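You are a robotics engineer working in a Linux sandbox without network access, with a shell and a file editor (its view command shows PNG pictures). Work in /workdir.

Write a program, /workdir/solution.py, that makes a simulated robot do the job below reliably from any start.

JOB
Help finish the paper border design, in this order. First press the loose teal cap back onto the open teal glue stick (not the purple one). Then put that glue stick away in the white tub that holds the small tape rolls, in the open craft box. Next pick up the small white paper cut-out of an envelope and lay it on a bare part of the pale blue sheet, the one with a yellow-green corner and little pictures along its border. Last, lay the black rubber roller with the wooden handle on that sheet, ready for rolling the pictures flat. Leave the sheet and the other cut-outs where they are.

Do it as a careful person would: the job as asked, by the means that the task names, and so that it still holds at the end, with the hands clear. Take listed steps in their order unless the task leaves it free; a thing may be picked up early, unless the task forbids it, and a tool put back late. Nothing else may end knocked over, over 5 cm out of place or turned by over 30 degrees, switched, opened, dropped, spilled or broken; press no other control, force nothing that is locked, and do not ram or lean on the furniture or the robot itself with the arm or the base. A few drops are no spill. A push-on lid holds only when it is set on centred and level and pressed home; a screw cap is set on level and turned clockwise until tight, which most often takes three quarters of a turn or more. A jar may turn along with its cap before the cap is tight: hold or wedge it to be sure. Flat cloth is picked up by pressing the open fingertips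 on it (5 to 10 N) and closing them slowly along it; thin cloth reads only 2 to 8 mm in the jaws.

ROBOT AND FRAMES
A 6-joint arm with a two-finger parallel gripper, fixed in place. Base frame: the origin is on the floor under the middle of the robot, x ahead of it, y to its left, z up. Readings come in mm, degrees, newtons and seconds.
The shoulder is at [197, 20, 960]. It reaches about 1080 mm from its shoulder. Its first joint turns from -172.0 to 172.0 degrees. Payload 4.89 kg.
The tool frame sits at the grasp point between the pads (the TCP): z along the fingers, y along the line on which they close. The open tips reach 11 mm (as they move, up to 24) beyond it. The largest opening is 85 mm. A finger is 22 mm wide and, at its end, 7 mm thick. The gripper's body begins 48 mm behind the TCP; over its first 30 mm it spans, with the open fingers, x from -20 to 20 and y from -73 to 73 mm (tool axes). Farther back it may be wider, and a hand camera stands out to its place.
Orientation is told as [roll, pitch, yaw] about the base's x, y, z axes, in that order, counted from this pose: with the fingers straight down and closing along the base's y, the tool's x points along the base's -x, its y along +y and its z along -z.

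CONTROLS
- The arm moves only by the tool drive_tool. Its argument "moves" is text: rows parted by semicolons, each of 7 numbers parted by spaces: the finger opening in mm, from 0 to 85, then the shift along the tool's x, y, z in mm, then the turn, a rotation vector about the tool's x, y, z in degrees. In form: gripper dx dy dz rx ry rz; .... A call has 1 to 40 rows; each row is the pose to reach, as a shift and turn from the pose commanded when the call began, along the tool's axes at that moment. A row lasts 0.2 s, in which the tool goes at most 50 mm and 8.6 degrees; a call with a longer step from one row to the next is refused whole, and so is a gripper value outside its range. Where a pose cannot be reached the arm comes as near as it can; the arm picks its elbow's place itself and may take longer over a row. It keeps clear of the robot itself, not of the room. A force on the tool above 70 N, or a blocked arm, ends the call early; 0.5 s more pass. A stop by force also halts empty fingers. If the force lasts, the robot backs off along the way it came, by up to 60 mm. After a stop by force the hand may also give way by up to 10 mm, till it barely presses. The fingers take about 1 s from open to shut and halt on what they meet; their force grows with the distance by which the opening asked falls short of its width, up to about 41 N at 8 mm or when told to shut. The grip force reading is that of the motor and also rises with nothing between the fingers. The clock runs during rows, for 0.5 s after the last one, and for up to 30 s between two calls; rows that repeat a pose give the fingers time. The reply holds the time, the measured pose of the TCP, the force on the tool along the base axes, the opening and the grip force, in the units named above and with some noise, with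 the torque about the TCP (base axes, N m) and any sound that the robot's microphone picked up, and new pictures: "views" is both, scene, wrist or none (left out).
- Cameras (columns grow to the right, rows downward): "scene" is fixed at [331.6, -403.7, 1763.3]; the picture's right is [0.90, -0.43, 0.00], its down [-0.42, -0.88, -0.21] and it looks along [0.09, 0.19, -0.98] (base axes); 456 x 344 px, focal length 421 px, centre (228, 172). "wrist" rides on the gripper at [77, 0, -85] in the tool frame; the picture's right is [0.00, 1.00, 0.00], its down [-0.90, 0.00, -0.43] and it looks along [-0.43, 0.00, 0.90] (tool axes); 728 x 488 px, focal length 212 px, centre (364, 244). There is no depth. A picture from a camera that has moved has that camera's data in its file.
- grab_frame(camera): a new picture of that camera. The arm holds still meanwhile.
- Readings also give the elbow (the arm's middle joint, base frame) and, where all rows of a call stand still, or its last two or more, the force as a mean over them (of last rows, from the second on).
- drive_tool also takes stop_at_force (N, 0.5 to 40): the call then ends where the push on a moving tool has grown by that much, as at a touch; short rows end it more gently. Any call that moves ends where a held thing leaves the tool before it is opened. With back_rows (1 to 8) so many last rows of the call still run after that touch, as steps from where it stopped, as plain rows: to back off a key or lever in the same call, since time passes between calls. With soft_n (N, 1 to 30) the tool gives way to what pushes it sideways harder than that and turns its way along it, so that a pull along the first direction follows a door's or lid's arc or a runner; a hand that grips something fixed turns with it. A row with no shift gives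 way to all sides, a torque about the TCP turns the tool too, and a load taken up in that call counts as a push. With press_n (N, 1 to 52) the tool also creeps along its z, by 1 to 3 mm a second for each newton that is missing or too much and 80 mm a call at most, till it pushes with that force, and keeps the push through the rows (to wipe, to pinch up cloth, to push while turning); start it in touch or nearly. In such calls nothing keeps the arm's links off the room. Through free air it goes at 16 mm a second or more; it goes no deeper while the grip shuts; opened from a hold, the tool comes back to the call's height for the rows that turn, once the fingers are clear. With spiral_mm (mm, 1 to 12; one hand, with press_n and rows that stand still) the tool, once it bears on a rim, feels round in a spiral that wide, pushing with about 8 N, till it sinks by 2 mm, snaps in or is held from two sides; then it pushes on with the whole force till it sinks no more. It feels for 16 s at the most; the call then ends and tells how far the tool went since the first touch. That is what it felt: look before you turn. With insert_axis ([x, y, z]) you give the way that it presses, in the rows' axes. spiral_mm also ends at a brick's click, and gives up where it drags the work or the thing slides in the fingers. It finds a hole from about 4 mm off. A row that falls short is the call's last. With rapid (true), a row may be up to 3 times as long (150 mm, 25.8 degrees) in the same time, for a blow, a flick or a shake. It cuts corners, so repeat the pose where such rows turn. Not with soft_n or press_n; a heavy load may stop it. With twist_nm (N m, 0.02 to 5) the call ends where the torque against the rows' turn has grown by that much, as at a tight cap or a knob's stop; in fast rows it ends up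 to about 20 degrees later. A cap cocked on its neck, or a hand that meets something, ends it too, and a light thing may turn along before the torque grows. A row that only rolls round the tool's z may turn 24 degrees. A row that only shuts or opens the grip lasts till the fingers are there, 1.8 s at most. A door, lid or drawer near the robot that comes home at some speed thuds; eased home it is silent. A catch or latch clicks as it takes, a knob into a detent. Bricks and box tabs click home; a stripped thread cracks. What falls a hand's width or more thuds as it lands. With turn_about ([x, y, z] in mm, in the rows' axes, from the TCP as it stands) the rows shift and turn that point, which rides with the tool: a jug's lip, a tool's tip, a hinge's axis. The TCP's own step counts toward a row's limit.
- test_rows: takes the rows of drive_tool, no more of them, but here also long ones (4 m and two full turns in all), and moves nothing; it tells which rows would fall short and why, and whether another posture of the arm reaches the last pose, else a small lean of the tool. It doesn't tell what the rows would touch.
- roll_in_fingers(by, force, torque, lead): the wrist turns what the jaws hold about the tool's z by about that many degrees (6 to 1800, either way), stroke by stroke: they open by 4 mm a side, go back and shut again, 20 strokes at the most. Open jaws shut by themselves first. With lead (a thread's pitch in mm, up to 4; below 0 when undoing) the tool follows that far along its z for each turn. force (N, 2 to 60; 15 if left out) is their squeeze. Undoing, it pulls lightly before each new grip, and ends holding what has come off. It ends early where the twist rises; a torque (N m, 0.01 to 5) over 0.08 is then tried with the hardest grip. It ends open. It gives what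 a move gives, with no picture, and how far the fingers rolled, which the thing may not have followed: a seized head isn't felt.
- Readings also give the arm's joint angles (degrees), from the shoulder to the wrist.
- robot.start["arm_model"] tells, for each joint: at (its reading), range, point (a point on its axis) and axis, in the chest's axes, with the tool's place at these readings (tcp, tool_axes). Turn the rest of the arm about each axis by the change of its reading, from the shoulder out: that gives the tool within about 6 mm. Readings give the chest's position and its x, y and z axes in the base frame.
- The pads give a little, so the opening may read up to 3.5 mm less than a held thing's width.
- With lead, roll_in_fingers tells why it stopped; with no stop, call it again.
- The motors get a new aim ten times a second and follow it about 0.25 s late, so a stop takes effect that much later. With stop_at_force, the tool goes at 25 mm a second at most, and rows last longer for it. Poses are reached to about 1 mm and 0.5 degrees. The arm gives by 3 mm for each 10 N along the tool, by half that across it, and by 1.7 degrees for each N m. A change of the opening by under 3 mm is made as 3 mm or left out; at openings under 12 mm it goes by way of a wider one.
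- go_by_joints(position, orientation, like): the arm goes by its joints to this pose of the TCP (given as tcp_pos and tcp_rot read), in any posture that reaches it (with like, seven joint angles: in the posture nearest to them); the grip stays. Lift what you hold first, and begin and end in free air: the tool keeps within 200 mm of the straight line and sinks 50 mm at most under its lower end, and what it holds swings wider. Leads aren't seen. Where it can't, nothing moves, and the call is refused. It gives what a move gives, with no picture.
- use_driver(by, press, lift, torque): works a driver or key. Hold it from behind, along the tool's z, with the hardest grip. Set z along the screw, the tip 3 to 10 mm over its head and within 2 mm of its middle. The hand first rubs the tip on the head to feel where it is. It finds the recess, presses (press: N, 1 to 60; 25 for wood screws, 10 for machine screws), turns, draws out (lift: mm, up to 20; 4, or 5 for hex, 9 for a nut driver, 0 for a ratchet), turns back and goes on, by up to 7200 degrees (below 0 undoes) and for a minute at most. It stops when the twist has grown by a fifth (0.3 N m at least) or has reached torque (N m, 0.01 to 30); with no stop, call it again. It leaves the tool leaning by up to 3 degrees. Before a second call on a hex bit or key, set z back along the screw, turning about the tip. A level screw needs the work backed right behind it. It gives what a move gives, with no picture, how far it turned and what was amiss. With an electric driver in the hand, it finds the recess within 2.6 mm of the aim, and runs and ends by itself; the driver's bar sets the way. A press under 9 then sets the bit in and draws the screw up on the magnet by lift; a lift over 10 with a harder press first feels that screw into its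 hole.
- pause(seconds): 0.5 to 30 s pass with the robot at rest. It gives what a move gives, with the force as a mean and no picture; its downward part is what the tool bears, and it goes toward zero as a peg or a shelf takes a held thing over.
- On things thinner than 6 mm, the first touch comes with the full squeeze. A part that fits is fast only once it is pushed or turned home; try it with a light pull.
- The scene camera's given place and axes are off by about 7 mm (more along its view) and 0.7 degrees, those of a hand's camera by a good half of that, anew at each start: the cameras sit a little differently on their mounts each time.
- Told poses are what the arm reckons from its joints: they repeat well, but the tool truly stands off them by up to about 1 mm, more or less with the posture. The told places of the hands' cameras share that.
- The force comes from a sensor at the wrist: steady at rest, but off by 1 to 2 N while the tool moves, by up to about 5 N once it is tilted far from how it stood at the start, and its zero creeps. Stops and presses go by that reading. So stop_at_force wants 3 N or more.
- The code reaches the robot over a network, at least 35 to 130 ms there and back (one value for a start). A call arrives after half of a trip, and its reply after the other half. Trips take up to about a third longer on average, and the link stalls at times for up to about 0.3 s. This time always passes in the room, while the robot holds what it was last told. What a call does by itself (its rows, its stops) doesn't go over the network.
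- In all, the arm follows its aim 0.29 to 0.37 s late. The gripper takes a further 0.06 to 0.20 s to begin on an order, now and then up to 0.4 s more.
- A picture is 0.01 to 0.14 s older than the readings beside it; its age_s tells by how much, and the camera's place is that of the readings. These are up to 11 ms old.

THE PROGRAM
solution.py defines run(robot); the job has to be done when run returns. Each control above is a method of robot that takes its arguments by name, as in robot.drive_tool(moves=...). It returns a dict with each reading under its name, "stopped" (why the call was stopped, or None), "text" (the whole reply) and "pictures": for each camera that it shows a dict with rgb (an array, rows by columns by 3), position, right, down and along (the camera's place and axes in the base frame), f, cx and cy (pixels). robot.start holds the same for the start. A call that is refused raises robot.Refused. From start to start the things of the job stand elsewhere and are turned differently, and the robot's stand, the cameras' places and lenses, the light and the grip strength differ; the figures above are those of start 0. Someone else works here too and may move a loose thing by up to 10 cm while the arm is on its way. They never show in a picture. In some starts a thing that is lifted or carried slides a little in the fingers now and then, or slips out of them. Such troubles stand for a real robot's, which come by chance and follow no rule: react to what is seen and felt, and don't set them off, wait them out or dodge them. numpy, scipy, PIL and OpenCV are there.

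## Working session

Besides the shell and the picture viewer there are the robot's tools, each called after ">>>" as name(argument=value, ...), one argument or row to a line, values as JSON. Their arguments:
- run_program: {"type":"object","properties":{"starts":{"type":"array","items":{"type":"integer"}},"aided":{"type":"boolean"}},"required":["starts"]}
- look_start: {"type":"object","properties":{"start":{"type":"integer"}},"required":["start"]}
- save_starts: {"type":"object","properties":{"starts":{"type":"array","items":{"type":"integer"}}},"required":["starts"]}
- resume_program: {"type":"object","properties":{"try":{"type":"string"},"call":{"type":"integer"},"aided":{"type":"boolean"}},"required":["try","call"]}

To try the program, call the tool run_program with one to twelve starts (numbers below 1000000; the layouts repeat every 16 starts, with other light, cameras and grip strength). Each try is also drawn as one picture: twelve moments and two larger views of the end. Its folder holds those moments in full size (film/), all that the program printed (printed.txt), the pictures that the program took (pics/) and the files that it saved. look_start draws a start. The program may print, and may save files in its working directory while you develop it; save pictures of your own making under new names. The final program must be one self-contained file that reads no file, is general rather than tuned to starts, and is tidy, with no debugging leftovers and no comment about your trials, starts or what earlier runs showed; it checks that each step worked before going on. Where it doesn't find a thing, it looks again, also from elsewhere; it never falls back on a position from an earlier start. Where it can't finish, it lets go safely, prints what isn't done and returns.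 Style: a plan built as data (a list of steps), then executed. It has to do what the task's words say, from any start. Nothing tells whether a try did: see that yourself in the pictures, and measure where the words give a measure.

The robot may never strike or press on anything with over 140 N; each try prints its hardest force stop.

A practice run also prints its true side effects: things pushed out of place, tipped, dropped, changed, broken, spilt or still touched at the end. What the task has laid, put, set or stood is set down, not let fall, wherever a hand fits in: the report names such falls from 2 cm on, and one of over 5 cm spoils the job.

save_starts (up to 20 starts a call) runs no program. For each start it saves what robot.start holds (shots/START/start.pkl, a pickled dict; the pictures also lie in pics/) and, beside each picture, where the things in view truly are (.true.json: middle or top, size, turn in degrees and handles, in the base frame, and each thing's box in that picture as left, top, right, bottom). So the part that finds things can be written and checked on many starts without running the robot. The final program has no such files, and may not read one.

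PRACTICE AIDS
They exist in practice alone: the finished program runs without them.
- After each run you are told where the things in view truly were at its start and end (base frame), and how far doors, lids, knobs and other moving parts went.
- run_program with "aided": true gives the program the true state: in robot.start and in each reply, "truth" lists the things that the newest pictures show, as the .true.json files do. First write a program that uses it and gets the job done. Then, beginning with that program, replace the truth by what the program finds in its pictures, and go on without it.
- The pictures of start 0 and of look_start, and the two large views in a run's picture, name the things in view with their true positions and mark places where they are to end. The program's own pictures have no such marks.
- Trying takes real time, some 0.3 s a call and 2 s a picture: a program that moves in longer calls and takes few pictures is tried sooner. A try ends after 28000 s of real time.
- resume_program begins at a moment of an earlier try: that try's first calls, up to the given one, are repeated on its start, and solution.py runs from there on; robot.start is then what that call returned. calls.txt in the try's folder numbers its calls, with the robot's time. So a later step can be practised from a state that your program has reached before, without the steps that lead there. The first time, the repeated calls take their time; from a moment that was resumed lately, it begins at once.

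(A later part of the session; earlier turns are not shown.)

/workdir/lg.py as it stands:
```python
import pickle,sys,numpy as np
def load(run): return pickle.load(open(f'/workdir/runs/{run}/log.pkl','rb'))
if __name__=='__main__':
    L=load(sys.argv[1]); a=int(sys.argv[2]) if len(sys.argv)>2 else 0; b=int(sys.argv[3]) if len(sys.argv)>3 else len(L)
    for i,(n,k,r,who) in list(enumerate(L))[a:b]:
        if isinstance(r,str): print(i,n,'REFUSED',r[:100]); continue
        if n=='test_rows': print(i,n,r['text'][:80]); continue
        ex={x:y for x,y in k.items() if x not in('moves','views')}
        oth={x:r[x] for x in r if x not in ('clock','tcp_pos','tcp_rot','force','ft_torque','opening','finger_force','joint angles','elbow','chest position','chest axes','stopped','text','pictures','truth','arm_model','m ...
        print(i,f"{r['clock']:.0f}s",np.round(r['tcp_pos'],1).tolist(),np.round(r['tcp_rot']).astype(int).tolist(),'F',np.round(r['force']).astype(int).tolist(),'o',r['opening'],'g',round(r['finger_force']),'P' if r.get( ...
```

>>> run_program(
  starts=[200,203,205,206,207,208,209,210],
)

```text
start 200: the program ran to its end; ended at 289 s after 93 calls; force stops 0; side effects: none; picture: runs/033_start200/film.png
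truly, at the start (base frame, mm): glue stick middle [485.0, -405.0, 796.0], turned -90.0 degrees; tape tub middle [483.0, -147.0, 777.0], turned -86.0 degrees; envelope cut-out middle [715.0, -354.0, 750.0], its own corners [[702.0, -327.0, 750.0], [695.0, -378.0, 751.0], [728.0, -383.0, 751.0], [735.0, -331.0, 750.0]], 100% lying open; border sheet middle [563.0, 56.0, 750.0], its own corners [[446.0, 188.0, 750.0], [464.0, -91.0, 750.0], [680.0, -76.0, 750.0], [662.0, 202.0, 750.0]], 100% lying open; rubber roller middle [519.0, -736.0, 762.0], turned 162.0 degrees; glue stick cap middle [462.0, -455.0, 832.0], turned -90.0 degrees; glue stick paste middle [485.0, -405.0, 797.0], slid to -0.0 (shut 0.0, open 48.0); glue stick middle [462.0, -455.0, 796.0], turned -90.0 degrees; box lid middle [548.0, -278.0, 769.0], turned to 188.0 degrees (shut 0.0, open 188.0); cap cut-out middle [591.0, -456.0, 750.0], its own corners [[582.0, -439.0, 750.0], [584.0, -479.0, 751.0], [604.0, -452.0, 750.0], [598.0, -441.0, 750.0]], 100% lying open; paper tape roll middle [475.0, -157.0, 765.0], turned -90.0 degrees; shoe cut-out middle [635.0, -421.0, 750.0], its own corners [[620.0, -408.0, 750.0], [637.0, -445.0, 751.0], [647.0, -411.0, 750.0], [639.0, -399.0, 750.0]], 100% lying open; eraser middle [562.0, -165.0, 763.0], turned -82.0 degrees; button tub middle [551.0, -143.0, 777.0], turned -86.0 degrees; compartment box middle [538.0, -143.0, 770.0], turned -86.0 degrees; paper tape roll middle [491.0, -109.0, 765.0], turned -90.0 degrees
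truly, at the end (base frame, mm): glue stick middle [479.0, -148.0, 785.0], turned 4.0 degrees; tape tub middle [484.0, -147.0, 777.0], turned -86.0 degrees; envelope cut-out middle [595.0, 102.0, 751.0], its own corners [[619.0, 83.0, 750.0], [602.0, 133.0, 752.0], [570.0, 122.0, 752.0], [587.0, 72.0, 750.0]], 100% lying open; border sheet middle [563.0, 56.0, 750.0], its own corners [[446.0, 188.0, 750.0], [465.0, -91.0, 750.0], [680.0, -76.0, 750.0], [662.0, 202.0, 750.0]], 100% lying open; rubber roller middle [532.0, 78.0, 763.0], turned -80.0 degrees; desk cut-out middle [555.0, 190.0, 751.0], its own corners [[519.0, 193.0, 750.0], [526.0, 184.0, 751.0], [581.0, 187.0, 751.0], [589.0, 197.0, 750.0]], 100% lying open; laptop cut-out middle [473.0, 178.0, 751.0], its own corners [[449.0, 188.0, 750.0], [450.0, 163.0, 751.0], [505.0, 178.0, 750.0], [501.0, 192.0, 750.0]], 100% lying open; tulip vase cut-out middle [461.0, 126.0, 751.0], its own corners [[452.0, 148.0, 751.0], [454.0, 107.0, 750.0], [471.0, 110.0, 752.0], [466.0, 148.0, 750.0]], 100% lying open; jacket cut-out middle [465.0, 76.0, 751.0], its own corners [[455.0, 93.0, 751.0], [459.0, 59.0, 750.0], [477.0, 70.0, 750.0], [480.0, 89.0, 752.0]], 100% lying open; roller drum middle [543.0, 12.0, 766.0], turned to 38.4 degrees (shut 0.0, open 360.0); backpack cut-out middle [628.0, 187.0, 751.0], its own corners [[597.0, 198.0, 750.0], [616.0, 171.0, 751.0], [651.0, 175.0, 751.0], [656.0, 202.0, 751.0]], 100% lying open; book cut-out middle [464.0, 36.0, 751.0], its own corners [[456.0, 43.0, 751.0], [463.0, 25.0, 750.0], [473.0, 33.0, 750.0], [467.0, 49.0, 751.0]], 100% lying open; paint marker cap middle [714.0, -15.0, 864.0], turned -56.0 degrees; whiteboard marker cap middle [730.0, -9.0, 871.0], turned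 -152.0 degrees; coffee cup cut-out middle [472.0, -7.0, 751.0], its own corners [[461.0, 0.0, 751.0], [466.0, -14.0, 751.0], [479.0, -15.0, 751.0], [481.0, -1.0, 751.0]], 100% lying open; permanent marker cap middle [730.0, -26.0, 877.0], turned -90.0 degrees
truly, parts that move: glue stick paste slides from 0 (shut) to 48 (open) mm: -0 at the start, -0 to -0 on the way, 0 at the end; box lid turns from 0 (shut) to 188 (open) degrees: 188 at the start, 188 to 188 on the way, 188 at the end; roller drum turns from 0 (shut) to 360 (open) degrees: 2.9 at the start, 2.9 to 38.4 on the way, 38.4 at the end; glue stick wheel turns from 0 (shut) to 2880 (open) degrees: -0 at the start, -0 to -0 on the way, -0 at the end; glue stick wheel turns from 0 (shut) to 2880 (open) degrees: -0 at the start, -0 to -0 on the way, -0 at the end; glue stick wheel turns from 0 (shut) to 2880 (open) degrees: -0 at the start, -0 to -0 on the way, 0 at the end; box latch turns from 0 (shut) to 128 (open) degrees: 128 at the start, 128 to 128 on the way, 128 at the end; binder clip jaw turns from 0 (shut) to 35 (open) degrees: -0 at the start, -0 to -0 on the way, -0 at the end
Done: look over the table.
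Done: press the cap onto the teal glue stick.
Done: put the glue stick in the tape tub.
Done: lay the envelope on the sheet.
Trouble: the roller has been moved.
Done: lay the roller on the sheet.

start 203: the program ran to its end; ended at 289 s after 91 calls; force stops 0; side effects: none; picture: runs/033_start203/film.png
truly, at the start (base frame, mm): glue stick middle [485.0, -405.0, 796.0], turned -90.0 degrees; tape tub middle [483.0, -147.0, 777.0], turned -86.0 degrees; envelope cut-out middle [715.0, -354.0, 750.0], its own corners [[702.0, -327.0, 750.0], [695.0, -378.0, 751.0], [728.0, -383.0, 751.0], [735.0, -331.0, 750.0]], 100% lying open; border sheet middle [563.0, 56.0, 750.0], its own corners [[446.0, 188.0, 750.0], [464.0, -91.0, 750.0], [680.0, -76.0, 750.0], [662.0, 202.0, 750.0]], 100% lying open; rubber roller middle [624.0, -712.0, 762.0], turned -29.0 degrees; glue stick cap middle [462.0, -455.0, 832.0], turned -90.0 degrees; glue stick paste middle [485.0, -405.0, 797.0], slid to -0.0 (shut 0.0, open 48.0); box lid middle [548.0, -278.0, 769.0], turned to 188.0 degrees (shut 0.0, open 188.0); paper tape roll middle [475.0, -157.0, 765.0], turned -90.0 degrees; button tub middle [551.0, -143.0, 777.0], turned -86.0 degrees; paper tape roll middle [491.0, -109.0, 765.0], turned -90.0 degrees; glue stick middle [462.0, -455.0, 796.0], turned -90.0 degrees; eraser middle [562.0, -165.0, 763.0], turned -82.0 degrees; compartment box middle [538.0, -143.0, 770.0], turned -86.0 degrees; glue stick wheel middle [485.0, -405.0, 756.0], turned to -0.0 degrees (shut 0.0, open 2880.0); button middle [539.0, -107.0, 762.0], turned -150.0 degrees
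truly, at the end (base frame, mm): glue stick middle [484.0, -145.0, 785.0], turned 3.0 degrees; tape tub middle [483.0, -147.0, 777.0], turned -86.0 degrees; envelope cut-out middle [594.0, 96.0, 751.0], its own corners [[618.0, 77.0, 751.0], [601.0, 127.0, 752.0], [569.0, 116.0, 753.0], [586.0, 66.0, 751.0]], 100% lying open; border sheet middle [563.0, 56.0, 750.0], its own corners [[447.0, 188.0, 750.0], [464.0, -90.0, 750.0], [680.0, -77.0, 750.0], [662.0, 202.0, 750.0]], 100% lying open; rubber roller middle [531.0, 73.0, 763.0], turned -80.0 degrees; tulip vase cut-out middle [461.0, 127.0, 751.0], its own corners [[453.0, 148.0, 751.0], [454.0, 107.0, 750.0], [471.0, 110.0, 752.0], [466.0, 149.0, 750.0]], 100% lying open; laptop cut-out middle [474.0, 178.0, 751.0], its own corners [[449.0, 188.0, 750.0], [450.0, 163.0, 751.0], [506.0, 178.0, 750.0], [501.0, 192.0, 750.0]], 100% lying open; desk cut-out middle [555.0, 190.0, 751.0], its own corners [[519.0, 193.0, 750.0], [526.0, 185.0, 751.0], [581.0, 187.0, 751.0], [590.0, 197.0, 750.0]], 100% lying open; jacket cut-out middle [466.0, 76.0, 751.0], its own corners [[455.0, 93.0, 751.0], [459.0, 59.0, 750.0], [477.0, 71.0, 750.0], [480.0, 89.0, 752.0]], 100% lying open; roller drum middle [542.0, 7.0, 766.0], turned to 10.9 degrees (shut 0.0, open 360.0); book cut-out middle [464.0, 36.0, 751.0], its own corners [[456.0, 43.0, 751.0], [463.0, 25.0, 750.0], [473.0, 33.0, 750.0], [467.0, 49.0, 751.0]], 100% lying open; backpack cut-out middle [628.0, 187.0, 751.0], its own corners [[597.0, 198.0, 750.0], [617.0, 171.0, 751.0], [652.0, 175.0, 751.0], [656.0, 202.0, 751.0]], 100% lying open; paint marker cap middle [714.0, -15.0, 864.0], turned -56.0 degrees; coffee cup cut-out middle [472.0, -6.0, 751.0], its own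 corners [[461.0, 1.0, 751.0], [466.0, -13.0, 751.0], [479.0, -15.0, 751.0], [481.0, -1.0, 751.0]], 100% lying open; whiteboard marker cap middle [730.0, -9.0, 871.0], turned -152.0 degrees; box latch middle [533.0, -63.0, 779.0], turned to 128.0 degrees (shut 0.0, open 128.0)
truly, parts that move: glue stick paste slides from 0 (shut) to 48 (open) mm: -0 at the start, -0 to -0 on the way, 0 at the end; box lid turns from 0 (shut) to 188 (open) degrees: 188 at the start, 188 to 188 on the way, 188 at the end; glue stick wheel turns from 0 (shut) to 2880 (open) degrees: -0 at the start, -0 to -0 on the way, -0 at the end; roller drum turns from 0 (shut) to 360 (open) degrees: 2.9 at the start, 2.9 to 10.9 on the way, 10.9 at the end; binder clip jaw turns from 0 (shut) to 35 (open) degrees: -0 at the start, -0 to -0 on the way, -0 at the end; binder clip jaw turns from 0 (shut) to 35 (open) degrees: -0 at the start, -0 to -0 on the way, -0 at the end; box latch turns from 0 (shut) to 128 (open) degrees: 128 at the start, 128 to 128 on the way, 128 at the end; binder clip jaw turns from 0 (shut) to 35 (open) degrees: -0 at the start, -0 to -0 on the way, -0 at the end
Done: look over the table.
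Done: press the cap onto the teal glue stick.
Done: put the glue stick in the tape tub.
Done: lay the envelope on the sheet.
Done: lay the roller on the sheet.

start 205: the program ran to its end; ended at 305 s after 94 calls; force stops 0; side effects: none; picture: runs/033_start205/film.png
truly, at the start (base frame, mm): glue stick middle [535.0, -355.0, 796.0], turned -90.0 degrees; tape tub middle [533.0, -97.0, 777.0], turned -86.0 degrees; envelope cut-out middle [765.0, -304.0, 750.0], its own corners [[752.0, -277.0, 750.0], [745.0, -328.0, 751.0], [778.0, -333.0, 751.0], [785.0, -281.0, 750.0]], 100% lying open; border sheet middle [613.0, 106.0, 750.0], its own corners [[496.0, 238.0, 750.0], [514.0, -41.0, 750.0], [730.0, -26.0, 750.0], [712.0, 252.0, 750.0]], 100% lying open; rubber roller middle [583.0, -497.0, 762.0], turned -2.0 degrees; glue stick cap middle [512.0, -405.0, 832.0], turned -90.0 degrees; glue stick middle [512.0, -405.0, 796.0], turned -90.0 degrees; glue stick paste middle [535.0, -355.0, 797.0], slid to -0.0 (shut 0.0, open 48.0); cap cut-out middle [641.0, -406.0, 750.0], its own corners [[632.0, -389.0, 750.0], [634.0, -429.0, 751.0], [654.0, -402.0, 750.0], [648.0, -391.0, 750.0]], 100% lying open; box lid middle [598.0, -228.0, 769.0], turned to 188.0 degrees (shut 0.0, open 188.0); roller drum middle [650.0, -500.0, 766.0], turned to 2.9 degrees (shut 0.0, open 360.0); shoe cut-out middle [685.0, -371.0, 750.0], its own corners [[670.0, -358.0, 750.0], [687.0, -395.0, 751.0], [697.0, -361.0, 750.0], [689.0, -349.0, 750.0]], 100% lying open; clock cut-out middle [699.0, -427.0, 750.0], its own corners [[688.0, -410.0, 750.0], [681.0, -431.0, 751.0], [709.0, -442.0, 751.0], [715.0, -417.0, 750.0]], 100% lying open; paper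 tape roll middle [525.0, -107.0, 765.0], turned -90.0 degrees; eraser middle [612.0, -115.0, 763.0], turned -82.0 degrees; plant cut-out middle [711.0, -550.0, 750.0], its own corners [[690.0, -551.0, 750.0], [694.0, -562.0, 750.0], [727.0, -558.0, 751.0], [719.0, -533.0, 750.0]], 100% lying open
truly, at the end (base frame, mm): 
truly, parts that move: glue stick paste slides from 0 (shut) to 48 (open) mm: -0 at the start, -0 to -0 on the way, -0 at the end; box lid turns from 0 (shut) to 188 (open) degrees: 188 at the start, 188 to 188 on the way, 188 at the end; roller drum turns from 0 (shut) to 360 (open) degrees: 2.9 at the start, 2.9 to 2.9 on the way, 2.9 at the end; glue stick wheel turns from 0 (shut) to 2880 (open) degrees: -0 at the start, -0 to -0 on the way, -0 at the end; binder clip jaw turns from 0 (shut) to 35 (open) degrees: -0 at the start, -0 to -0 on the way, -0 at the end; glue stick wheel turns from 0 (shut) to 2880 (open) degrees: -0 at the start, -0 to -0 on the way, -0 at the end; glue stick wheel turns from 0 (shut) to 2880 (open) degrees: -0 at the start, -0 to -0 on the way, -0 at the end
Done: look over the table.
Trouble: a move ended early: stopped in row 18: the held thing left the tool; the commanded pose is now the measured one.
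Trouble: the cap is not in the fingers.
Trouble: the cap has been moved.
Trouble: the cap has been moved.
Trouble: the cap has been moved.
Trouble: the cap has been moved.
Trouble: the cap has been moved.
Trouble: the cap has been moved.
Trouble: the cap has been moved.
Trouble: the cap has been moved.
Trouble: the cap has been moved.
Not done: press the cap onto the teal glue stick; put the glue stick in the tape tub; lay the envelope on the sheet; lay the roller on the sheet.

start 206: the program ran to its end; ended at 515 s after 180 calls; force stops 0; side effects: none; picture: runs/033_start206/film.png
truly, at the start (base frame, mm): glue stick middle [435.0, -405.0, 796.0], turned -90.0 degrees; tape tub middle [433.0, -147.0, 777.0], turned -86.0 degrees; envelope cut-out middle [665.0, -354.0, 750.0], its own corners [[652.0, -327.0, 750.0], [645.0, -378.0, 751.0], [678.0, -383.0, 751.0], [685.0, -331.0, 750.0]], 100% lying open; border sheet middle [513.0, 56.0, 750.0], its own corners [[396.0, 188.0, 750.0], [414.0, -91.0, 750.0], [630.0, -76.0, 750.0], [612.0, 202.0, 750.0]], 100% lying open; rubber roller middle [469.0, -796.0, 762.0], turned 157.0 degrees; glue stick cap middle [412.0, -455.0, 832.0], turned -90.0 degrees; glue stick paste middle [435.0, -405.0, 797.0], slid to -0.0 (shut 0.0, open 48.0); box lid middle [498.0, -278.0, 769.0], turned to 188.0 degrees (shut 0.0, open 188.0); glue stick middle [412.0, -455.0, 796.0], turned -90.0 degrees; eraser middle [512.0, -165.0, 763.0], turned -82.0 degrees; paper tape roll middle [425.0, -157.0, 765.0], turned -90.0 degrees; button tub middle [501.0, -143.0, 777.0], turned -86.0 degrees; cap cut-out middle [541.0, -456.0, 750.0], its own corners [[532.0, -439.0, 750.0], [534.0, -479.0,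 751.0], [554.0, -452.0, 750.0], [548.0, -441.0, 750.0]], 100% lying open; shoe cut-out middle [585.0, -421.0, 750.0], its own corners [[570.0, -408.0, 750.0], [587.0, -445.0, 751.0], [597.0, -411.0, 750.0], [589.0, -399.0, 750.0]], 100% lying open; compartment box middle [488.0, -143.0, 770.0], turned -86.0 degrees; paper tape roll middle [441.0, -109.0, 765.0], turned -90.0 degrees
truly, at the end (base frame, mm): glue stick middle [430.0, -147.0, 785.0], turned 3.0 degrees; tape tub middle [434.0, -147.0, 777.0], turned -86.0 degrees; envelope cut-out middle [540.0, 107.0, 751.0], its own corners [[564.0, 89.0, 750.0], [545.0, 138.0, 752.0], [514.0, 126.0, 752.0], [533.0, 77.0, 750.0]], 100% lying open; border sheet middle [513.0, 56.0, 750.0], its own corners [[396.0, 188.0, 750.0], [414.0, -91.0, 750.0], [630.0, -76.0, 750.0], [612.0, 202.0, 750.0]], 100% lying open; rubber roller middle [480.0, 76.0, 763.0], turned -70.0 degrees; tulip vase cut-out middle [411.0, 126.0, 751.0], its own corners [[402.0, 148.0, 751.0], [404.0, 107.0, 750.0], [421.0, 110.0, 752.0], [416.0, 148.0, 750.0]], 100% lying open; laptop cut-out middle [423.0, 178.0, 751.0], its own corners [[399.0, 188.0, 750.0], [399.0, 163.0, 751.0], [455.0, 178.0, 750.0], [451.0, 192.0, 750.0]], 100% lying open; desk cut-out middle [505.0, 190.0, 751.0], its own corners [[469.0, 193.0, 750.0], [476.0, 184.0, 751.0], [530.0, 187.0, 751.0], [539.0, 197.0, 750.0]], 100% lying open; jacket cut-out middle [415.0, 76.0, 751.0], its own corners [[405.0, 93.0, 751.0], [409.0, 59.0, 750.0], [427.0, 70.0, 750.0], [430.0, 89.0, 752.0]], 100% lying open; roller drum middle [502.0, 13.0, 766.0], turned to 76.7 degrees (shut 0.0, open 360.0); book cut-out middle [414.0, 36.0, 751.0], its own corners [[406.0, 43.0, 751.0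], [413.0, 25.0, 750.0], [423.0, 33.0, 750.0], [417.0, 49.0, 751.0]], 100% lying open; backpack cut-out middle [578.0, 187.0, 751.0], its own corners [[547.0, 198.0, 750.0], [566.0, 171.0, 751.0], [601.0, 175.0, 751.0], [606.0, 202.0, 751.0]], 100% lying open; coffee cup cut-out middle [422.0, -6.0, 751.0], its own corners [[411.0, 0.0, 751.0], [416.0, -14.0, 751.0], [429.0, -15.0, 751.0], [431.0, -1.0, 751.0]], 100% lying open; paint marker cap middle [664.0, -15.0, 864.0], turned -56.0 degrees; whiteboard marker cap middle [680.0, -9.0, 871.0], turned -152.0 degrees; box latch middle [483.0, -63.0, 779.0], turned to 128.0 degrees (shut 0.0, open 128.0)
truly, parts that move: glue stick paste slides from 0 (shut) to 48 (open) mm: -0 at the start, -0 to -0 on the way, 0 at the end; box lid turns from 0 (shut) to 188 (open) degrees: 188 at the start, 188 to 188 on the way, 188 at the end; roller drum turns from 0 (shut) to 360 (open) degrees: 2.9 at the start, 2.9 to 76.7 on the way, 76.7 at the end; glue stick wheel turns from 0 (shut) to 2880 (open) degrees: -0 at the start, -0 to -0 on the way, -0 at the end; glue stick wheel turns from 0 (shut) to 2880 (open) degrees: -0 at the start, -0 to -0 on the way, -0 at the end; glue stick wheel turns from 0 (shut) to 2880 (open) degrees: -0 at the start, -0 to -0 on the way, 0 at the end; binder clip jaw turns from 0 (shut) to 35 (open) degrees: -0 at the start, -0 to -0 on the way, -0 at the end; binder clip jaw turns from 0 (shut) to 35 (open) degrees: -0 at the start, -0 to -0 on the way, -0 at the end
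Done: look over the table.
Trouble: a move ended early: stopped in row 10: the held thing left the tool; the commanded pose is now the measured one.
Trouble: the cap is not in the fingers.
Trouble: a move ended early: stopped in row 16: the held thing left the tool; the commanded pose is now the measured one.
Trouble: the cap is not in the fingers.
Done: press the cap onto the teal glue stick.
Done: put the glue stick in the tape tub.
Done: lay the envelope on the sheet.
Trouble: a move ended early: stopped in row 37: the held thing left the tool; the commanded pose is now the measured one.
Trouble: the roller is not in the fingers.
Done: lay the roller on the sheet.

start 207: the program ran to its end; ended at 277 s after 89 calls; force stops 0; side effects: none; picture: runs/033_start207/film.png
truly, at the start (base frame, mm): glue stick middle [435.0, -405.0, 796.0], turned -90.0 degrees; tape tub middle [433.0, -147.0, 777.0], turned -86.0 degrees; envelope cut-out middle [665.0, -354.0, 750.0], its own corners [[652.0, -327.0, 750.0], [645.0, -378.0, 751.0], [678.0, -383.0, 751.0], [685.0, -331.0, 750.0]], 100% lying open; border sheet middle [513.0, 56.0, 750.0], its own corners [[396.0, 188.0, 750.0], [414.0, -91.0, 750.0], [630.0, -76.0, 750.0], [612.0, 202.0, 750.0]], 100% lying open; rubber roller middle [438.0, -599.0, 762.0], turned 165.0 degrees; paint marker cap middle [664.0, -15.0, 864.0], turned -56.0 degrees; whiteboard marker cap middle [680.0, -9.0, 871.0], turned -152.0 degrees; permanent marker cap middle [680.0, -26.0, 877.0], turned -90.0 degrees; felt pen cap middle [708.0, 1.0, 886.0], turned 139.0 degrees; felt pen cap middle [719.0, -16.0, 894.0], turned 89.0 degrees; highlighter cap middle [664.0, -35.0, 848.0], turned 59.0 degrees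; tulip vase cut-out middle [411.0, 126.0, 751.0], its own corners [[402.0, 148.0, 751.0], [404.0, 107.0, 750.0], [421.0, 110.0, 752.0], [416.0, 148.0, 750.0]], 100% lying open; jacket cut-out middle [415.0, 76.0, 751.0], its own corners [[405.0, 93.0, 751.0], [409.0, 59.0, 750.0], [427.0, 70.0, 750.0], [430.0, 89.0, 752.0]], 100% lying open; laptop cut-out middle [423.0, 178.0, 751.0], its own corners [[399.0, 188.0, 750.0], [399.0, 163.0, 751.0], [455.0, 178.0, 750.0], [451.0, 192.0, 750.0]], 100% lying open; desk cut-out middle [505.0, 190.0, 751.0], its own corners [[469.0, 193.0, 750.0], [476.0, 184.0, 751.0], [530.0, 187.0, 751.0], [539.0, 197.0, 750.0]], 100% lying open; felt pen cap middle [719.0, -35.0, 888.0], turned 39.0 degrees
truly, at the end (base frame, mm): glue stick middle [433.0, -146.0, 785.0], turned 3.0 degrees; tape tub middle [433.0, -147.0, 777.0], turned -86.0 degrees; envelope cut-out middle [547.0, 99.0, 751.0], its own corners [[572.0, 83.0, 751.0], [551.0, 130.0, 754.0], [521.0, 117.0, 755.0], [541.0, 69.0, 751.0]], 100% lying open; border sheet middle [513.0, 56.0, 750.0], its own corners [[396.0, 188.0, 750.0], [414.0, -91.0, 750.0], [630.0, -76.0, 750.0], [612.0, 202.0, 750.0]], 100% lying open; rubber roller middle [484.0, 78.0, 763.0], turned -80.0 degrees; desk cut-out middle [505.0, 190.0, 751.0], its own corners [[469.0, 193.0, 750.0], [476.0, 184.0, 751.0], [530.0, 187.0, 751.0], [539.0, 197.0, 750.0]], 100% lying open; laptop cut-out middle [423.0, 178.0, 751.0], its own corners [[399.0, 188.0, 750.0], [399.0, 163.0, 751.0], [455.0, 178.0, 750.0], [451.0, 192.0, 750.0]], 100% lying open; tulip vase cut-out middle [411.0, 126.0, 751.0], its own corners [[402.0, 148.0, 751.0], [404.0, 107.0, 750.0], [421.0, 110.0, 752.0], [416.0, 148.0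, 750.0]], 100% lying open; jacket cut-out middle [415.0, 76.0, 751.0], its own corners [[405.0, 93.0, 751.0], [409.0, 59.0, 750.0], [427.0, 70.0, 750.0], [430.0, 89.0, 752.0]], 100% lying open; roller drum middle [495.0, 12.0, 766.0], turned to 4.3 degrees (shut 0.0, open 360.0); backpack cut-out middle [578.0, 187.0, 751.0], its own corners [[547.0, 198.0, 750.0], [566.0, 171.0, 751.0], [601.0, 175.0, 751.0], [606.0, 202.0, 751.0]], 100% lying open; book cut-out middle [414.0, 36.0, 751.0], its own corners [[406.0, 43.0, 751.0], [413.0, 25.0, 750.0], [423.0, 33.0, 750.0], [417.0, 49.0, 751.0]], 100% lying open; paint marker cap middle [664.0, -15.0, 864.0], turned -56.0 degrees; whiteboard marker cap middle [680.0, -9.0, 871.0], turned -152.0 degrees; coffee cup cut-out middle [422.0, -7.0, 751.0], its own corners [[411.0, 0.0, 751.0], [416.0, -14.0, 751.0], [429.0, -15.0, 751.0], [431.0, -1.0, 751.0]], 100% lying open; permanent marker cap middle [680.0, -26.0, 877.0], turned -90.0 degrees
truly, parts that move: box lid turns from 0 (shut) to 188 (open) degrees: 188 at the start, 188 to 188 on the way, 188 at the end; roller drum turns from 0 (shut) to 360 (open) degrees: 2.9 at the start, 2.9 to 4.3 on the way, 4.3 at the end; glue stick paste slides from 0 (shut) to 48 (open) mm: -0 at the start, -0 to -0 on the way, 0 at the end; glue stick wheel turns from 0 (shut) to 2880 (open) degrees: -0 at the start, -0 to -0 on the way, -0 at the end; glue stick wheel turns from 0 (shut) to 2880 (open) degrees: -0 at the start, -0 to -0 on the way, -0 at the end; glue stick wheel turns from 0 (shut) to 2880 (open) degrees: -0 at the start, -0 to -0 on the way, 0 at the end; box latch turns from 0 (shut) to 128 (open) degrees: 128 at the start, 128 to 128 on the way, 128 at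 the end; binder clip jaw turns from 0 (shut) to 35 (open) degrees: -0 at the start, -0 to -0 on the way, -0 at the end
Done: look over the table.
Done: press the cap onto the teal glue stick.
Done: put the glue stick in the tape tub.
Done: lay the envelope on the sheet.
Done: lay the roller on the sheet.

start 208: the program ran to its end; ended at 280 s after 89 calls; force stops 0; side effects: none; picture: runs/033_start208/film.png
truly, at the start (base frame, mm): glue stick middle [485.0, -355.0, 796.0], turned -90.0 degrees; tape tub middle [483.0, -97.0, 777.0], turned -86.0 degrees; envelope cut-out middle [715.0, -304.0, 750.0], its own corners [[702.0, -277.0, 750.0], [695.0, -328.0, 751.0], [728.0, -333.0, 751.0], [735.0, -281.0, 750.0]], 100% lying open; border sheet middle [563.0, 106.0, 750.0], its own corners [[446.0, 238.0, 750.0], [464.0, -41.0, 750.0], [680.0, -26.0, 750.0], [662.0, 252.0, 750.0]], 100% lying open; rubber roller middle [485.0, -561.0, 762.0], turned -152.0 degrees; permanent marker cap middle [730.0, 24.0, 877.0], turned -90.0 degrees; paint marker cap middle [714.0, 35.0, 864.0], turned -56.0 degrees; whiteboard marker cap middle [730.0, 41.0, 871.0], turned -152.0 degrees; felt pen cap middle [758.0, 51.0, 886.0], turned 139.0 degrees; ballpoint pen cap middle [744.0, -13.0, 876.0], turned -53.0 degrees; felt pen cap middle [769.0, 34.0, 894.0], turned 89.0 degrees; highlighter cap middle [714.0, 15.0, 848.0], turned 59.0 degrees; gel pen cap middle [758.0, -3.0, 882.0], turned -8.0 degrees; felt pen cap middle [769.0, 15.0, 888.0], turned 39.0 degrees; pencil middle [726.0, -11.0, 840.0], turned -100.0 degrees; box latch middle [533.0, -13.0, 779.0], turned to 128.0 degrees (shut 0.0, open 128.0)
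truly, at the end (base frame, mm): glue stick middle [480.0, -96.0, 785.0], turned 3.0 degrees; tape tub middle [484.0, -97.0, 777.0], turned -86.0 degrees; envelope cut-out middle [594.0, 147.0, 751.0], its own corners [[620.0, 131.0, 750.0], [599.0, 178.0, 752.0], [568.0, 165.0, 752.0], [589.0, 117.0, 750.0]], 100% lying open; border sheet middle [563.0, 106.0, 750.0], its own corners [[446.0, 238.0, 750.0], [464.0, -41.0, 750.0], [680.0, -26.0, 750.0], [662.0, 252.0, 750.0]], 100% lying open; rubber roller middle [532.0, 121.0, 763.0], turned -79.0 degrees; tulip vase cut-out middle [461.0, 176.0, 751.0], its own corners [[452.0, 198.0, 751.0], [454.0, 157.0, 750.0], [471.0, 160.0, 752.0], [466.0, 198.0, 750.0]], 100% lying open; laptop cut-out middle [474.0, 228.0, 751.0], its own corners [[449.0, 238.0, 750.0], [450.0, 213.0, 751.0], [506.0, 228.0, 750.0], [501.0, 242.0, 750.0]], 100% lying open; desk cut-out middle [555.0, 240.0, 751.0], its own corners [[519.0, 243.0, 750.0], [526.0, 234.0, 751.0], [581.0, 237.0, 751.0], [589.0, 247.0, 750.0]], 100% lying open; jacket cut-out middle [466.0, 125.0, 751.0], its own corners [[455.0, 143.0, 751.0], [459.0, 109.0, 750.0], [477.0, 120.0, 750.0], [480.0, 139.0, 752.0]], 100% lying open; roller drum middle [544.0, 55.0, 766.0], turned to 4.1 degrees (shut 0.0, open 360.0); book cut-out middle [464.0, 86.0, 751.0], its own corners [[456.0, 93.0, 751.0], [463.0, 75.0, 750.0], [473.0, 83.0, 750.0], [468.0, 99.0, 751.0]], 100% lying open; backpack cut-out middle [628.0, 237.0, 751.0], its own corners [[597.0, 248.0, 750.0], [616.0, 221.0, 751.0], [652.0, 225.0, 751.0], [656.0, 252.0, 751.0]], 100% lying open; paint marker cap middle [714.0, 35.0, 864.0], turned -56.0 degrees; coffee cup cut-out middle [472.0, 44.0, 751.0], its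 own corners [[461.0, 50.0, 751.0], [466.0, 36.0, 751.0], [479.0, 35.0, 751.0], [481.0, 49.0, 751.0]], 100% lying open; whiteboard marker cap middle [730.0, 41.0, 871.0], turned -152.0 degrees; box latch middle [533.0, -13.0, 779.0], turned to 128.0 degrees (shut 0.0, open 128.0)
truly, parts that move: box latch turns from 0 (shut) to 128 (open) degrees: 128 at the start, 128 to 128 on the way, 128 at the end; box lid turns from 0 (shut) to 188 (open) degrees: 188 at the start, 188 to 188 on the way, 188 at the end; glue stick paste slides from 0 (shut) to 48 (open) mm: -0 at the start, -0 to -0 on the way, 0 at the end; roller drum turns from 0 (shut) to 360 (open) degrees: 2.9 at the start, 2.9 to 4.1 on the way, 4.1 at the end; glue stick wheel turns from 0 (shut) to 2880 (open) degrees: -0 at the start, -0 to -0 on the way, -0 at the end; glue stick wheel turns from 0 (shut) to 2880 (open) degrees: -0 at the start, -0 to -0 on the way, -0 at the end; glue stick wheel turns from 0 (shut) to 2880 (open) degrees: -0 at the start, -0 to -0 on the way, 0 at the end; binder clip jaw turns from 0 (shut) to 35 (open) degrees: -0 at the start, -0 to -0 on the way, -0 at the end
Done: look over the table.
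Done: press the cap onto the teal glue stick.
Done: put the glue stick in the tape tub.
Done: lay the envelope on the sheet.
Done: lay the roller on the sheet.

start 209: the program ran to its end; ended at 320 s after 101 calls; force stops 0; side effects: none; picture: runs/033_start209/film.png
truly, at the start (base frame, mm): glue stick middle [435.0, -405.0, 796.0], turned -90.0 degrees; tape tub middle [433.0, -147.0, 777.0], turned -86.0 degrees; envelope cut-out middle [665.0, -354.0, 750.0], its own corners [[652.0, -327.0, 750.0], [645.0, -378.0, 751.0], [678.0, -383.0, 751.0], [685.0, -331.0, 750.0]], 100% lying open; border sheet middle [513.0, 56.0, 750.0], its own corners [[396.0, 188.0, 750.0], [414.0, -91.0, 750.0], [630.0, -76.0, 750.0], [612.0, 202.0, 750.0]], 100% lying open; rubber roller middle [422.0, -564.0, 762.0], turned 111.0 degrees; felt pen cap middle [708.0, 1.0, 886.0], turned 139.0 degrees; felt pen cap middle [719.0, -17.0, 894.0], turned 89.0 degrees; whiteboard marker cap middle [680.0, -9.0, 871.0], turned -152.0 degrees; permanent marker cap middle [680.0, -27.0, 877.0], turned -90.0 degrees; paint marker cap middle [664.0, -15.0, 864.0], turned -56.0 degrees; felt pen cap middle [719.0, -35.0, 888.0], turned 39.0 degrees; gel pen cap middle [708.0, -53.0, 882.0], turned -8.0 degrees; highlighter cap middle [664.0, -35.0, 848.0], turned 59.0 degrees; ballpoint pen cap middle [694.0, -63.0, 876.0], turned -53.0 degrees; felt pen middle [701.0, -5.0, 826.0], turned 139.0 degrees; whiteboard marker middle [680.0, -9.0, 818.0], turned -152.0 degrees
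truly, at the end (base frame, mm): glue stick middle [431.0, -146.0, 785.0], turned 4.0 degrees; tape tub middle [433.0, -147.0, 777.0], turned -86.0 degrees; envelope cut-out middle [540.0, 100.0, 751.0], its own corners [[510.0, 98.0, 750.0], [555.0, 72.0, 752.0], [572.0, 102.0, 752.0], [526.0, 127.0, 750.0]], 100% lying open; border sheet middle [513.0, 56.0, 750.0], its own corners [[397.0, 188.0, 750.0], [414.0, -90.0, 750.0], [630.0, -77.0, 750.0], [612.0, 202.0, 750.0]], 100% lying open; rubber roller middle [479.0, 72.0, 763.0], turned -80.0 degrees; tulip vase cut-out middle [411.0, 127.0, 751.0], its own corners [[403.0, 148.0, 751.0], [404.0, 107.0, 750.0], [422.0, 110.0, 752.0], [416.0, 149.0, 750.0]], 100% lying open; laptop cut-out middle [424.0, 178.0, 751.0], its own corners [[399.0, 188.0, 750.0], [400.0, 163.0, 751.0], [456.0, 178.0, 750.0], [451.0, 192.0, 750.0]], 100% lying open; desk cut-out middle [505.0, 190.0, 751.0], its own corners [[469.0, 193.0, 750.0], [476.0, 184.0, 751.0], [531.0, 187.0, 751.0], [540.0, 197.0, 750.0]], 100% lying open; jacket cut-out middle [416.0, 76.0, 751.0], its own corners [[405.0, 93.0, 751.0], [409.0, 59.0, 750.0], [427.0, 70.0, 750.0], [430.0, 89.0, 752.0]], 100% lying open; roller drum middle [490.0, 6.0, 766.0], turned to 9.8 degrees (shut 0.0, open 360.0); book cut-out middle [414.0, 36.0, 751.0], its own corners [[406.0, 43.0, 751.0], [413.0, 25.0, 750.0], [423.0, 33.0, 750.0], [418.0, 49.0, 751.0]], 100% lying open; backpack cut-out middle [578.0, 187.0, 751.0], its own corners [[547.0, 198.0, 750.0], [567.0, 171.0, 751.0], [602.0, 175.0, 751.0], [606.0, 202.0, 751.0]], 100% lying open; paint marker cap middle [664.0, -15.0, 864.0], turned -56.0 degrees; coffee cup cut-out middle [422.0, -6.0, 751.0], its own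 corners [[411.0, 0.0, 751.0], [416.0, -14.0, 751.0], [429.0, -15.0, 751.0], [431.0, -1.0, 751.0]], 100% lying open; whiteboard marker cap middle [680.0, -9.0, 871.0], turned -152.0 degrees; box latch middle [483.0, -64.0, 779.0], turned to 128.0 degrees (shut 0.0, open 128.0)
truly, parts that move: box lid turns from 0 (shut) to 188 (open) degrees: 188 at the start, 188 to 188 on the way, 188 at the end; roller drum turns from 0 (shut) to 360 (open) degrees: 2.9 at the start, 2.9 to 9.8 on the way, 9.8 at the end; glue stick paste slides from 0 (shut) to 48 (open) mm: -0 at the start, -0 to -0 on the way, 0 at the end; glue stick wheel turns from 0 (shut) to 2880 (open) degrees: -0 at the start, -0 to -0 on the way, -0 at the end; glue stick wheel turns from 0 (shut) to 2880 (open) degrees: -0 at the start, -0 to -0 on the way, 0 at the end; glue stick wheel turns from 0 (shut) to 2880 (open) degrees: -0 at the start, -0 to -0 on the way, -0 at the end; box latch turns from 0 (shut) to 128 (open) degrees: 128 at the start, 128 to 128 on the way, 128 at the end; binder clip jaw turns from 0 (shut) to 35 (open) degrees: -0 at the start, -0 to -0 on the way, -0 at the end
Done: look over the table.
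Done: press the cap onto the teal glue stick.
Done: put the glue stick in the tape tub.
Done: lay the envelope on the sheet.
Trouble: the roller does not lie on the sheet.
Done: lay the roller on the sheet.

start 210: the program ran to its end; ended at 275 s after 88 calls; force stops 0; side effects: none; picture: runs/033_start210/film.png
truly, at the start (base frame, mm): glue stick middle [535.0, -455.0, 796.0], turned -90.0 degrees; tape tub middle [533.0, -197.0, 777.0], turned -86.0 degrees; envelope cut-out middle [765.0, -404.0, 750.0], its own corners [[752.0, -377.0, 750.0], [745.0, -428.0, 751.0], [778.0, -433.0, 751.0], [785.0, -381.0, 750.0]], 100% lying open; border sheet middle [613.0, 6.0, 750.0], its own corners [[496.0, 138.0, 750.0], [514.0, -141.0, 750.0], [730.0, -126.0, 750.0], [712.0, 152.0, 750.0]], 100% lying open; rubber roller middle [660.0, -792.0, 762.0], turned 130.0 degrees; paint marker cap middle [764.0, -65.0, 864.0], turned -56.0 degrees; permanent marker cap middle [780.0, -76.0, 877.0], turned -90.0 degrees; whiteboard marker cap middle [780.0, -59.0, 871.0], turned -152.0 degrees; highlighter cap middle [764.0, -85.0, 848.0], turned 59.0 degrees; felt pen cap middle [808.0, -49.0, 886.0], turned 139.0 degrees; box latch middle [583.0, -113.0, 779.0], turned to 128.0 degrees (shut 0.0, open 128.0); felt pen cap middle [819.0, -66.0, 894.0], turned 89.0 degrees; ballpoint pen cap middle [794.0, -113.0, 876.0], turned -53.0 degrees; gel pen cap middle [808.0, -103.0, 882.0], turned -8.0 degrees; felt pen cap middle [819.0, -85.0, 888.0], turned 39.0 degrees; pencil middle [776.0, -111.0, 840.0], turned -100.0 degrees
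truly, at the end (base frame, mm): glue stick middle [531.0, -196.0, 785.0], turned 3.0 degrees; tape tub middle [534.0, -197.0, 777.0], turned -86.0 degrees; envelope cut-out middle [641.0, 46.0, 751.0], its own corners [[662.0, 24.0, 750.0], [651.0, 76.0, 752.0], [618.0, 69.0, 752.0], [629.0, 17.0, 750.0]], 100% lying open; border sheet middle [613.0, 6.0, 750.0], its own corners [[496.0, 138.0, 750.0], [514.0, -140.0, 750.0], [730.0, -126.0, 750.0], [711.0, 152.0, 750.0]], 100% lying open; rubber roller middle [581.0, 19.0, 763.0], turned -80.0 degrees; tulip vase cut-out middle [510.0, 76.0, 751.0], its own corners [[502.0, 98.0, 751.0], [504.0, 57.0, 750.0], [521.0, 60.0, 752.0], [515.0, 98.0, 750.0]], 100% lying open; laptop cut-out middle [523.0, 128.0, 751.0], its own corners [[499.0, 138.0, 750.0], [500.0, 113.0, 751.0], [555.0, 128.0, 750.0], [551.0, 142.0, 750.0]], 100% lying open; desk cut-out middle [605.0, 140.0, 751.0], its own corners [[569.0, 142.0, 750.0], [576.0, 134.0, 751.0], [630.0, 137.0, 751.0], [639.0, 147.0, 750.0]], 100% lying open; jacket cut-out middle [515.0, 26.0, 751.0], its own corners [[505.0, 43.0, 751.0], [509.0, 9.0, 750.0], [526.0, 20.0, 750.0], [529.0, 39.0, 752.0]], 100% lying open; roller drum middle [593.0, -48.0, 766.0], turned to 3.9 degrees (shut 0.0, open 360.0); book cut-out middle [514.0, -14.0, 751.0], its own corners [[506.0, -7.0, 751.0], [513.0, -25.0, 750.0], [522.0, -17.0, 750.0], [517.0, -1.0, 751.0]], 100% lying open; backpack cut-out middle [678.0, 137.0, 751.0], its own corners [[647.0, 148.0, 750.0], [666.0, 121.0, 751.0], [701.0, 125.0, 751.0], [706.0, 152.0, 751.0]], 100% lying open; paint marker cap middle [764.0, -65.0, 864.0], turned -56.0 degrees; coffee cup cut-out middle [521.0, -56.0, 751.0], its own corners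 [[511.0, -50.0, 751.0], [515.0, -64.0, 751.0], [528.0, -65.0, 751.0], [530.0, -51.0, 751.0]], 100% lying open; box latch middle [583.0, -113.0, 779.0], turned to 128.0 degrees (shut 0.0, open 128.0); highlighter cap middle [764.0, -85.0, 848.0], turned 59.0 degrees
truly, parts that move: box latch turns from 0 (shut) to 128 (open) degrees: 128 at the start, 128 to 128 on the way, 128 at the end; box lid turns from 0 (shut) to 188 (open) degrees: 188 at the start, 188 to 188 on the way, 188 at the end; roller drum turns from 0 (shut) to 360 (open) degrees: 2.9 at the start, 2.9 to 5.2 on the way, 3.9 at the end; glue stick paste slides from 0 (shut) to 48 (open) mm: -0 at the start, -0 to -0 on the way, 0 at the end; glue stick wheel turns from 0 (shut) to 2880 (open) degrees: -0 at the start, -0 to -0 on the way, -0 at the end; glue stick wheel turns from 0 (shut) to 2880 (open) degrees: -0 at the start, -0 to -0 on the way, 0 at the end; glue stick wheel turns from 0 (shut) to 2880 (open) degrees: -0 at the start, -0 to -0 on the way, -0 at the end; binder clip jaw turns from 0 (shut) to 35 (open) degrees: -0 at the start, -0 to -0 on the way, -0 at the end
Done: look over the table.
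Done: press the cap onto the teal glue stick.
Done: put the glue stick in the tape tub.
Done: lay the envelope on the sheet.
Done: lay the roller on the sheet.
```

```bash
cd /workdir; sort -k2 -n /tmp/mem.log | tail -2; python3 lg.py 033_start205 17 42 | cut -c1-170;  python3 lg.py 033_start209 84 102 | cut -c1-170; python3 lg.py 033_start200 77 86 | cut -c1-170
```

```text
03:23:39 2592 336:python3.13 332:python3.13 332:python3.13 330:python3.13
03:24:28 2601 336:python3.13 332:python3.13 330:python3.13 324:python3.13
17 72s [922.5, -389.9, 878.0] [-1, -12, -20] F [0, 0, 0] o 85.2 g 0 P    look<look_about<close_look<locate<locate
18 75s [975.4, -244.2, 878.1] [1, -12, -20] F [-1, 1, 0] o 85.2 g 0 P    look<look_about<close_look<locate<locate
19 78s [899.7, -300.1, 816.1] [0, 0, -20] F [0, 0, 0] o 49.9 g 0 P    take_standing<take_cap
20 80s [899.6, -300.0, 782.8] [0, 0, -20] F [0, 0, 0] o 49.9 g 0   {'stop_at_force': 4.0}  feel<take_standing<take_cap
21 82s [899.7, -300.0, 782.9] [0, 0, -20] F [0, -1, 0] o 25.7 g 24 P    jaws<grip_rod<take_standing<take_cap
22 87s [579.2, -294.8, 849.4] [0, 0, 52] F [0, 0, 0] o 10.1 g 0  stopped in row 18: the held thing left the tool; t   carry<see_neck<set_cap_on
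23 89s [579.0, -294.8, 849.6] [0, 0, 52] F [-1, 0, 0] o 30.0 g 0     jaws<clear_hand<<genexpr><back_off
24 91s [578.6, -294.3, 984.7] [0, 0, 52] F [0, 0, 0] o 30.0 g 0     clear_hand<<genexpr><back_off
25 96s [695.5, -370.5, 924.6] [0, 0, -67] F [0, 0, 0] o 85.2 g 0 P    look<look_about<close_look<locate<locate
26 99s [437.3, -480.3, 925.7] [0, 0, -67] F [0, 1, 0] o 85.2 g 0 P    look<look_about<close_look<locate<locate
27 103s [618.3, -423.7, 865.2] [0, 0, -31] F [0, 0, 0] o 85.2 g 0 P    look<look_about<close_look<locate<locate
28 105s [699.8, -285.1, 865.7] [0, 0, -31] F [-1, 0, 0] o 85.2 g 0 P    look<look_about<close_look<locate<locate
29 110s [558.1, -339.4, 815.9] [0, 0, 11] F [0, 0, 0] o 50.4 g 0 P    take_standing<bring_to_open<find_upright
30 112s [557.5, -338.9, 985.6] [0, 0, 11] F [-1, 0, 0] o 50.4 g 0     clear_hand<<genexpr><back_off
31 116s [695.0, -370.8, 924.8] [0, 0, -66] F [0, 0, 0] o 85.2 g 0 P    look<look_about<find_open_stick
32 119s [436.6, -479.7, 924.9] [0, 0, -67] F [0, 0, 0] o 85.2 g 0 P    look<look_about<find_open_stick
33 121s [438.3, -481.6, 924.9] [0, 0, -67] F [0, 0, 0] o 85.2 g 0 P    look<look_about<close_look<locate<locate
34 124s [694.1, -369.0, 925.8] [0, 0, -66] F [0, 0, 0] o 85.2 g 0 P    look<look_about<close_look<locate<locate
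35 126s [664.5, -373.7, 865.8] [0, 0, -64] F [0, 0, 0] o 85.2 g 0 P    look<look_about<close_look<locate<locate
36 129s [520.4, -444.5, 863.9] [0, 0, -64] F [0, 0, 0] o 85.2 g 0 P    look<look_about<close_look<locate<locate
37 134s [561.1, -339.4, 816.0] [0, 0, 6] F [0, 0, 0] o 50.4 g 0 P    take_standing<bring_to_open<find_upright
38 136s [560.7, -338.8, 985.4] [0, 0, 6] F [0, 0, 0] o 50.4 g 0     clear_hand<<genexpr><back_off
39 140s [695.2, -371.0, 925.2] [0, 0, -67] F [0, 0, 0] o 85.2 g 0 P    look<look_about<find_open_stick
40 143s [437.4, -480.7, 924.8] [0, 0, -67] F [0, 0, 0] o 85.2 g 0 P    look<look_about<find_open_stick
41 145s [437.5, -480.7, 924.8] [0, 0, -67] F [0, 0, 0] o 85.2 g 0 P    look<look_about<close_look<locate<locate
84 273s [769.7, 88.1, 807.3] [0, 0, -8] F [0, 0, -1] o 20.8 g 32     carry<lay_roller
85 279s [480.2, 63.0, 807.4] [0, 0, 100] F [0, 1, -1] o 20.8 g 32     carry<lay_roller
86 282s [480.9, 63.6, 780.1] [0, 1, 100] F [-1, 1, 7] o 20.8 g 32   {'stop_at_force': 16.0}  feel<lay_roller
87 284s [480.7, 63.7, 779.8] [0, 1, 100] F [0, 0, 1] o 38.0 g 0     jaws<let_go<lay_roller
88 286s [480.5, 64.3, 821.9] [0, 0, 100] F [0, 0, 0] o 38.0 g 0     let_go<lay_roller
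89 288s [467.2, 136.6, 965.4] [0, 0, 100] F [0, 0, 0] o 85.2 g 0 P    look<check_roller
90 290s [467.1, 136.5, 984.1] [0, 0, 100] F [-1, 0, 0] o 85.2 g 0     clear_hand<<genexpr><back_off
91 294s [564.8, 23.4, 955.1] [0, 0, 1] F [0, 1, 1] o 85.2 g 0 P    look<close_look<locate<find_roller<take_
92 299s [475.7, 96.7, 889.6] [0, 0, 100] F [0, 0, 1] o 85.2 g 0 P    look<close_look<locate<find_roller<take_
93 303s [481.3, 63.4, 822.3] [0, 0, 100] F [0, 0, 1] o 37.6 g 0 P    take_roller
94 306s [481.1, 63.6, 777.8] [0, 0, 100] F [-1, 0, 1] o 37.6 g 0   {'stop_at_force': 4.0}  feel<take_roller
95 308s [481.0, 63.6, 777.9] [0, 0, 100] F [-1, 1, 1] o 20.8 g 32     jaws<take_roller<_run_code
96 310s [480.0, 64.8, 807.3] [0, 0, 100] F [0, 1, -1] o 20.8 g 31     carry<lay_roller
97 312s [480.3, 64.8, 777.9] [0, 0, 100] F [0, 0, 1] o 20.8 g 32   {'stop_at_force': 16.0}  feel<lay_roller
98 314s [480.3, 64.8, 777.9] [0, 0, 100] F [-1, 1, 0] o 38.0 g 0     jaws<let_go<lay_roller
99 316s [480.1, 64.7, 822.2] [0, 0, 100] F [-1, 1, 0] o 38.0 g 0     let_go<lay_roller
100 318s [468.1, 137.6, 965.1] [0, 0, 100] F [0, 0, 1] o 84.8 g 0 P    look<check_roller
101 320s [468.1, 137.5, 984.7] [0, 0, 100] F [0, 1, 0] o 84.8 g 0     clear_hand<<genexpr><back_off
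77 233s [674.9, 115.0, 914.6] [0, 0, 10] F [0, 0, 0] o 85.2 g 0 P    look<check_envelope
78 239s [503.2, -777.0, 962.5] [0, -4, -61] F [0, 0, 0] o 85.2 g 0 P    look<close_look<locate<find_roller<take_
79 242s [545.0, -744.9, 889.5] [0, 0, -18] F [0, -1, 0] o 85.2 g 0 P    look<close_look<locate<find_roller<take_
80 246s [512.5, -734.4, 821.7] [0, 0, -18] F [0, 0, 0] o 37.6 g 0 P    take_roller
81 248s [512.4, -735.5, 984.6] [0, 0, -17] F [0, 0, 0] o 37.6 g 0     clear_hand<<genexpr><back_off
82 251s [501.2, -776.2, 959.3] [0, -4, -61] F [0, 0, -1] o 85.2 g 0 P    look<close_look<locate<find_roller<take_
83 254s [491.2, -791.6, 891.2] [0, -2, -51] F [1, 0, 0] o 85.2 g 0 P    look<close_look<locate<find_roller<take_
84 258s [471.2, -770.7, 822.5] [0, 0, -51] F [0, 0, 0] o 38.4 g 0 P    take_roller
85 260s [471.4, -770.0, 776.9] [0, 0, -51] F [0, 0, 0] o 38.4 g 0   {'stop_at_force': 4.0}  feel<take_roller
```

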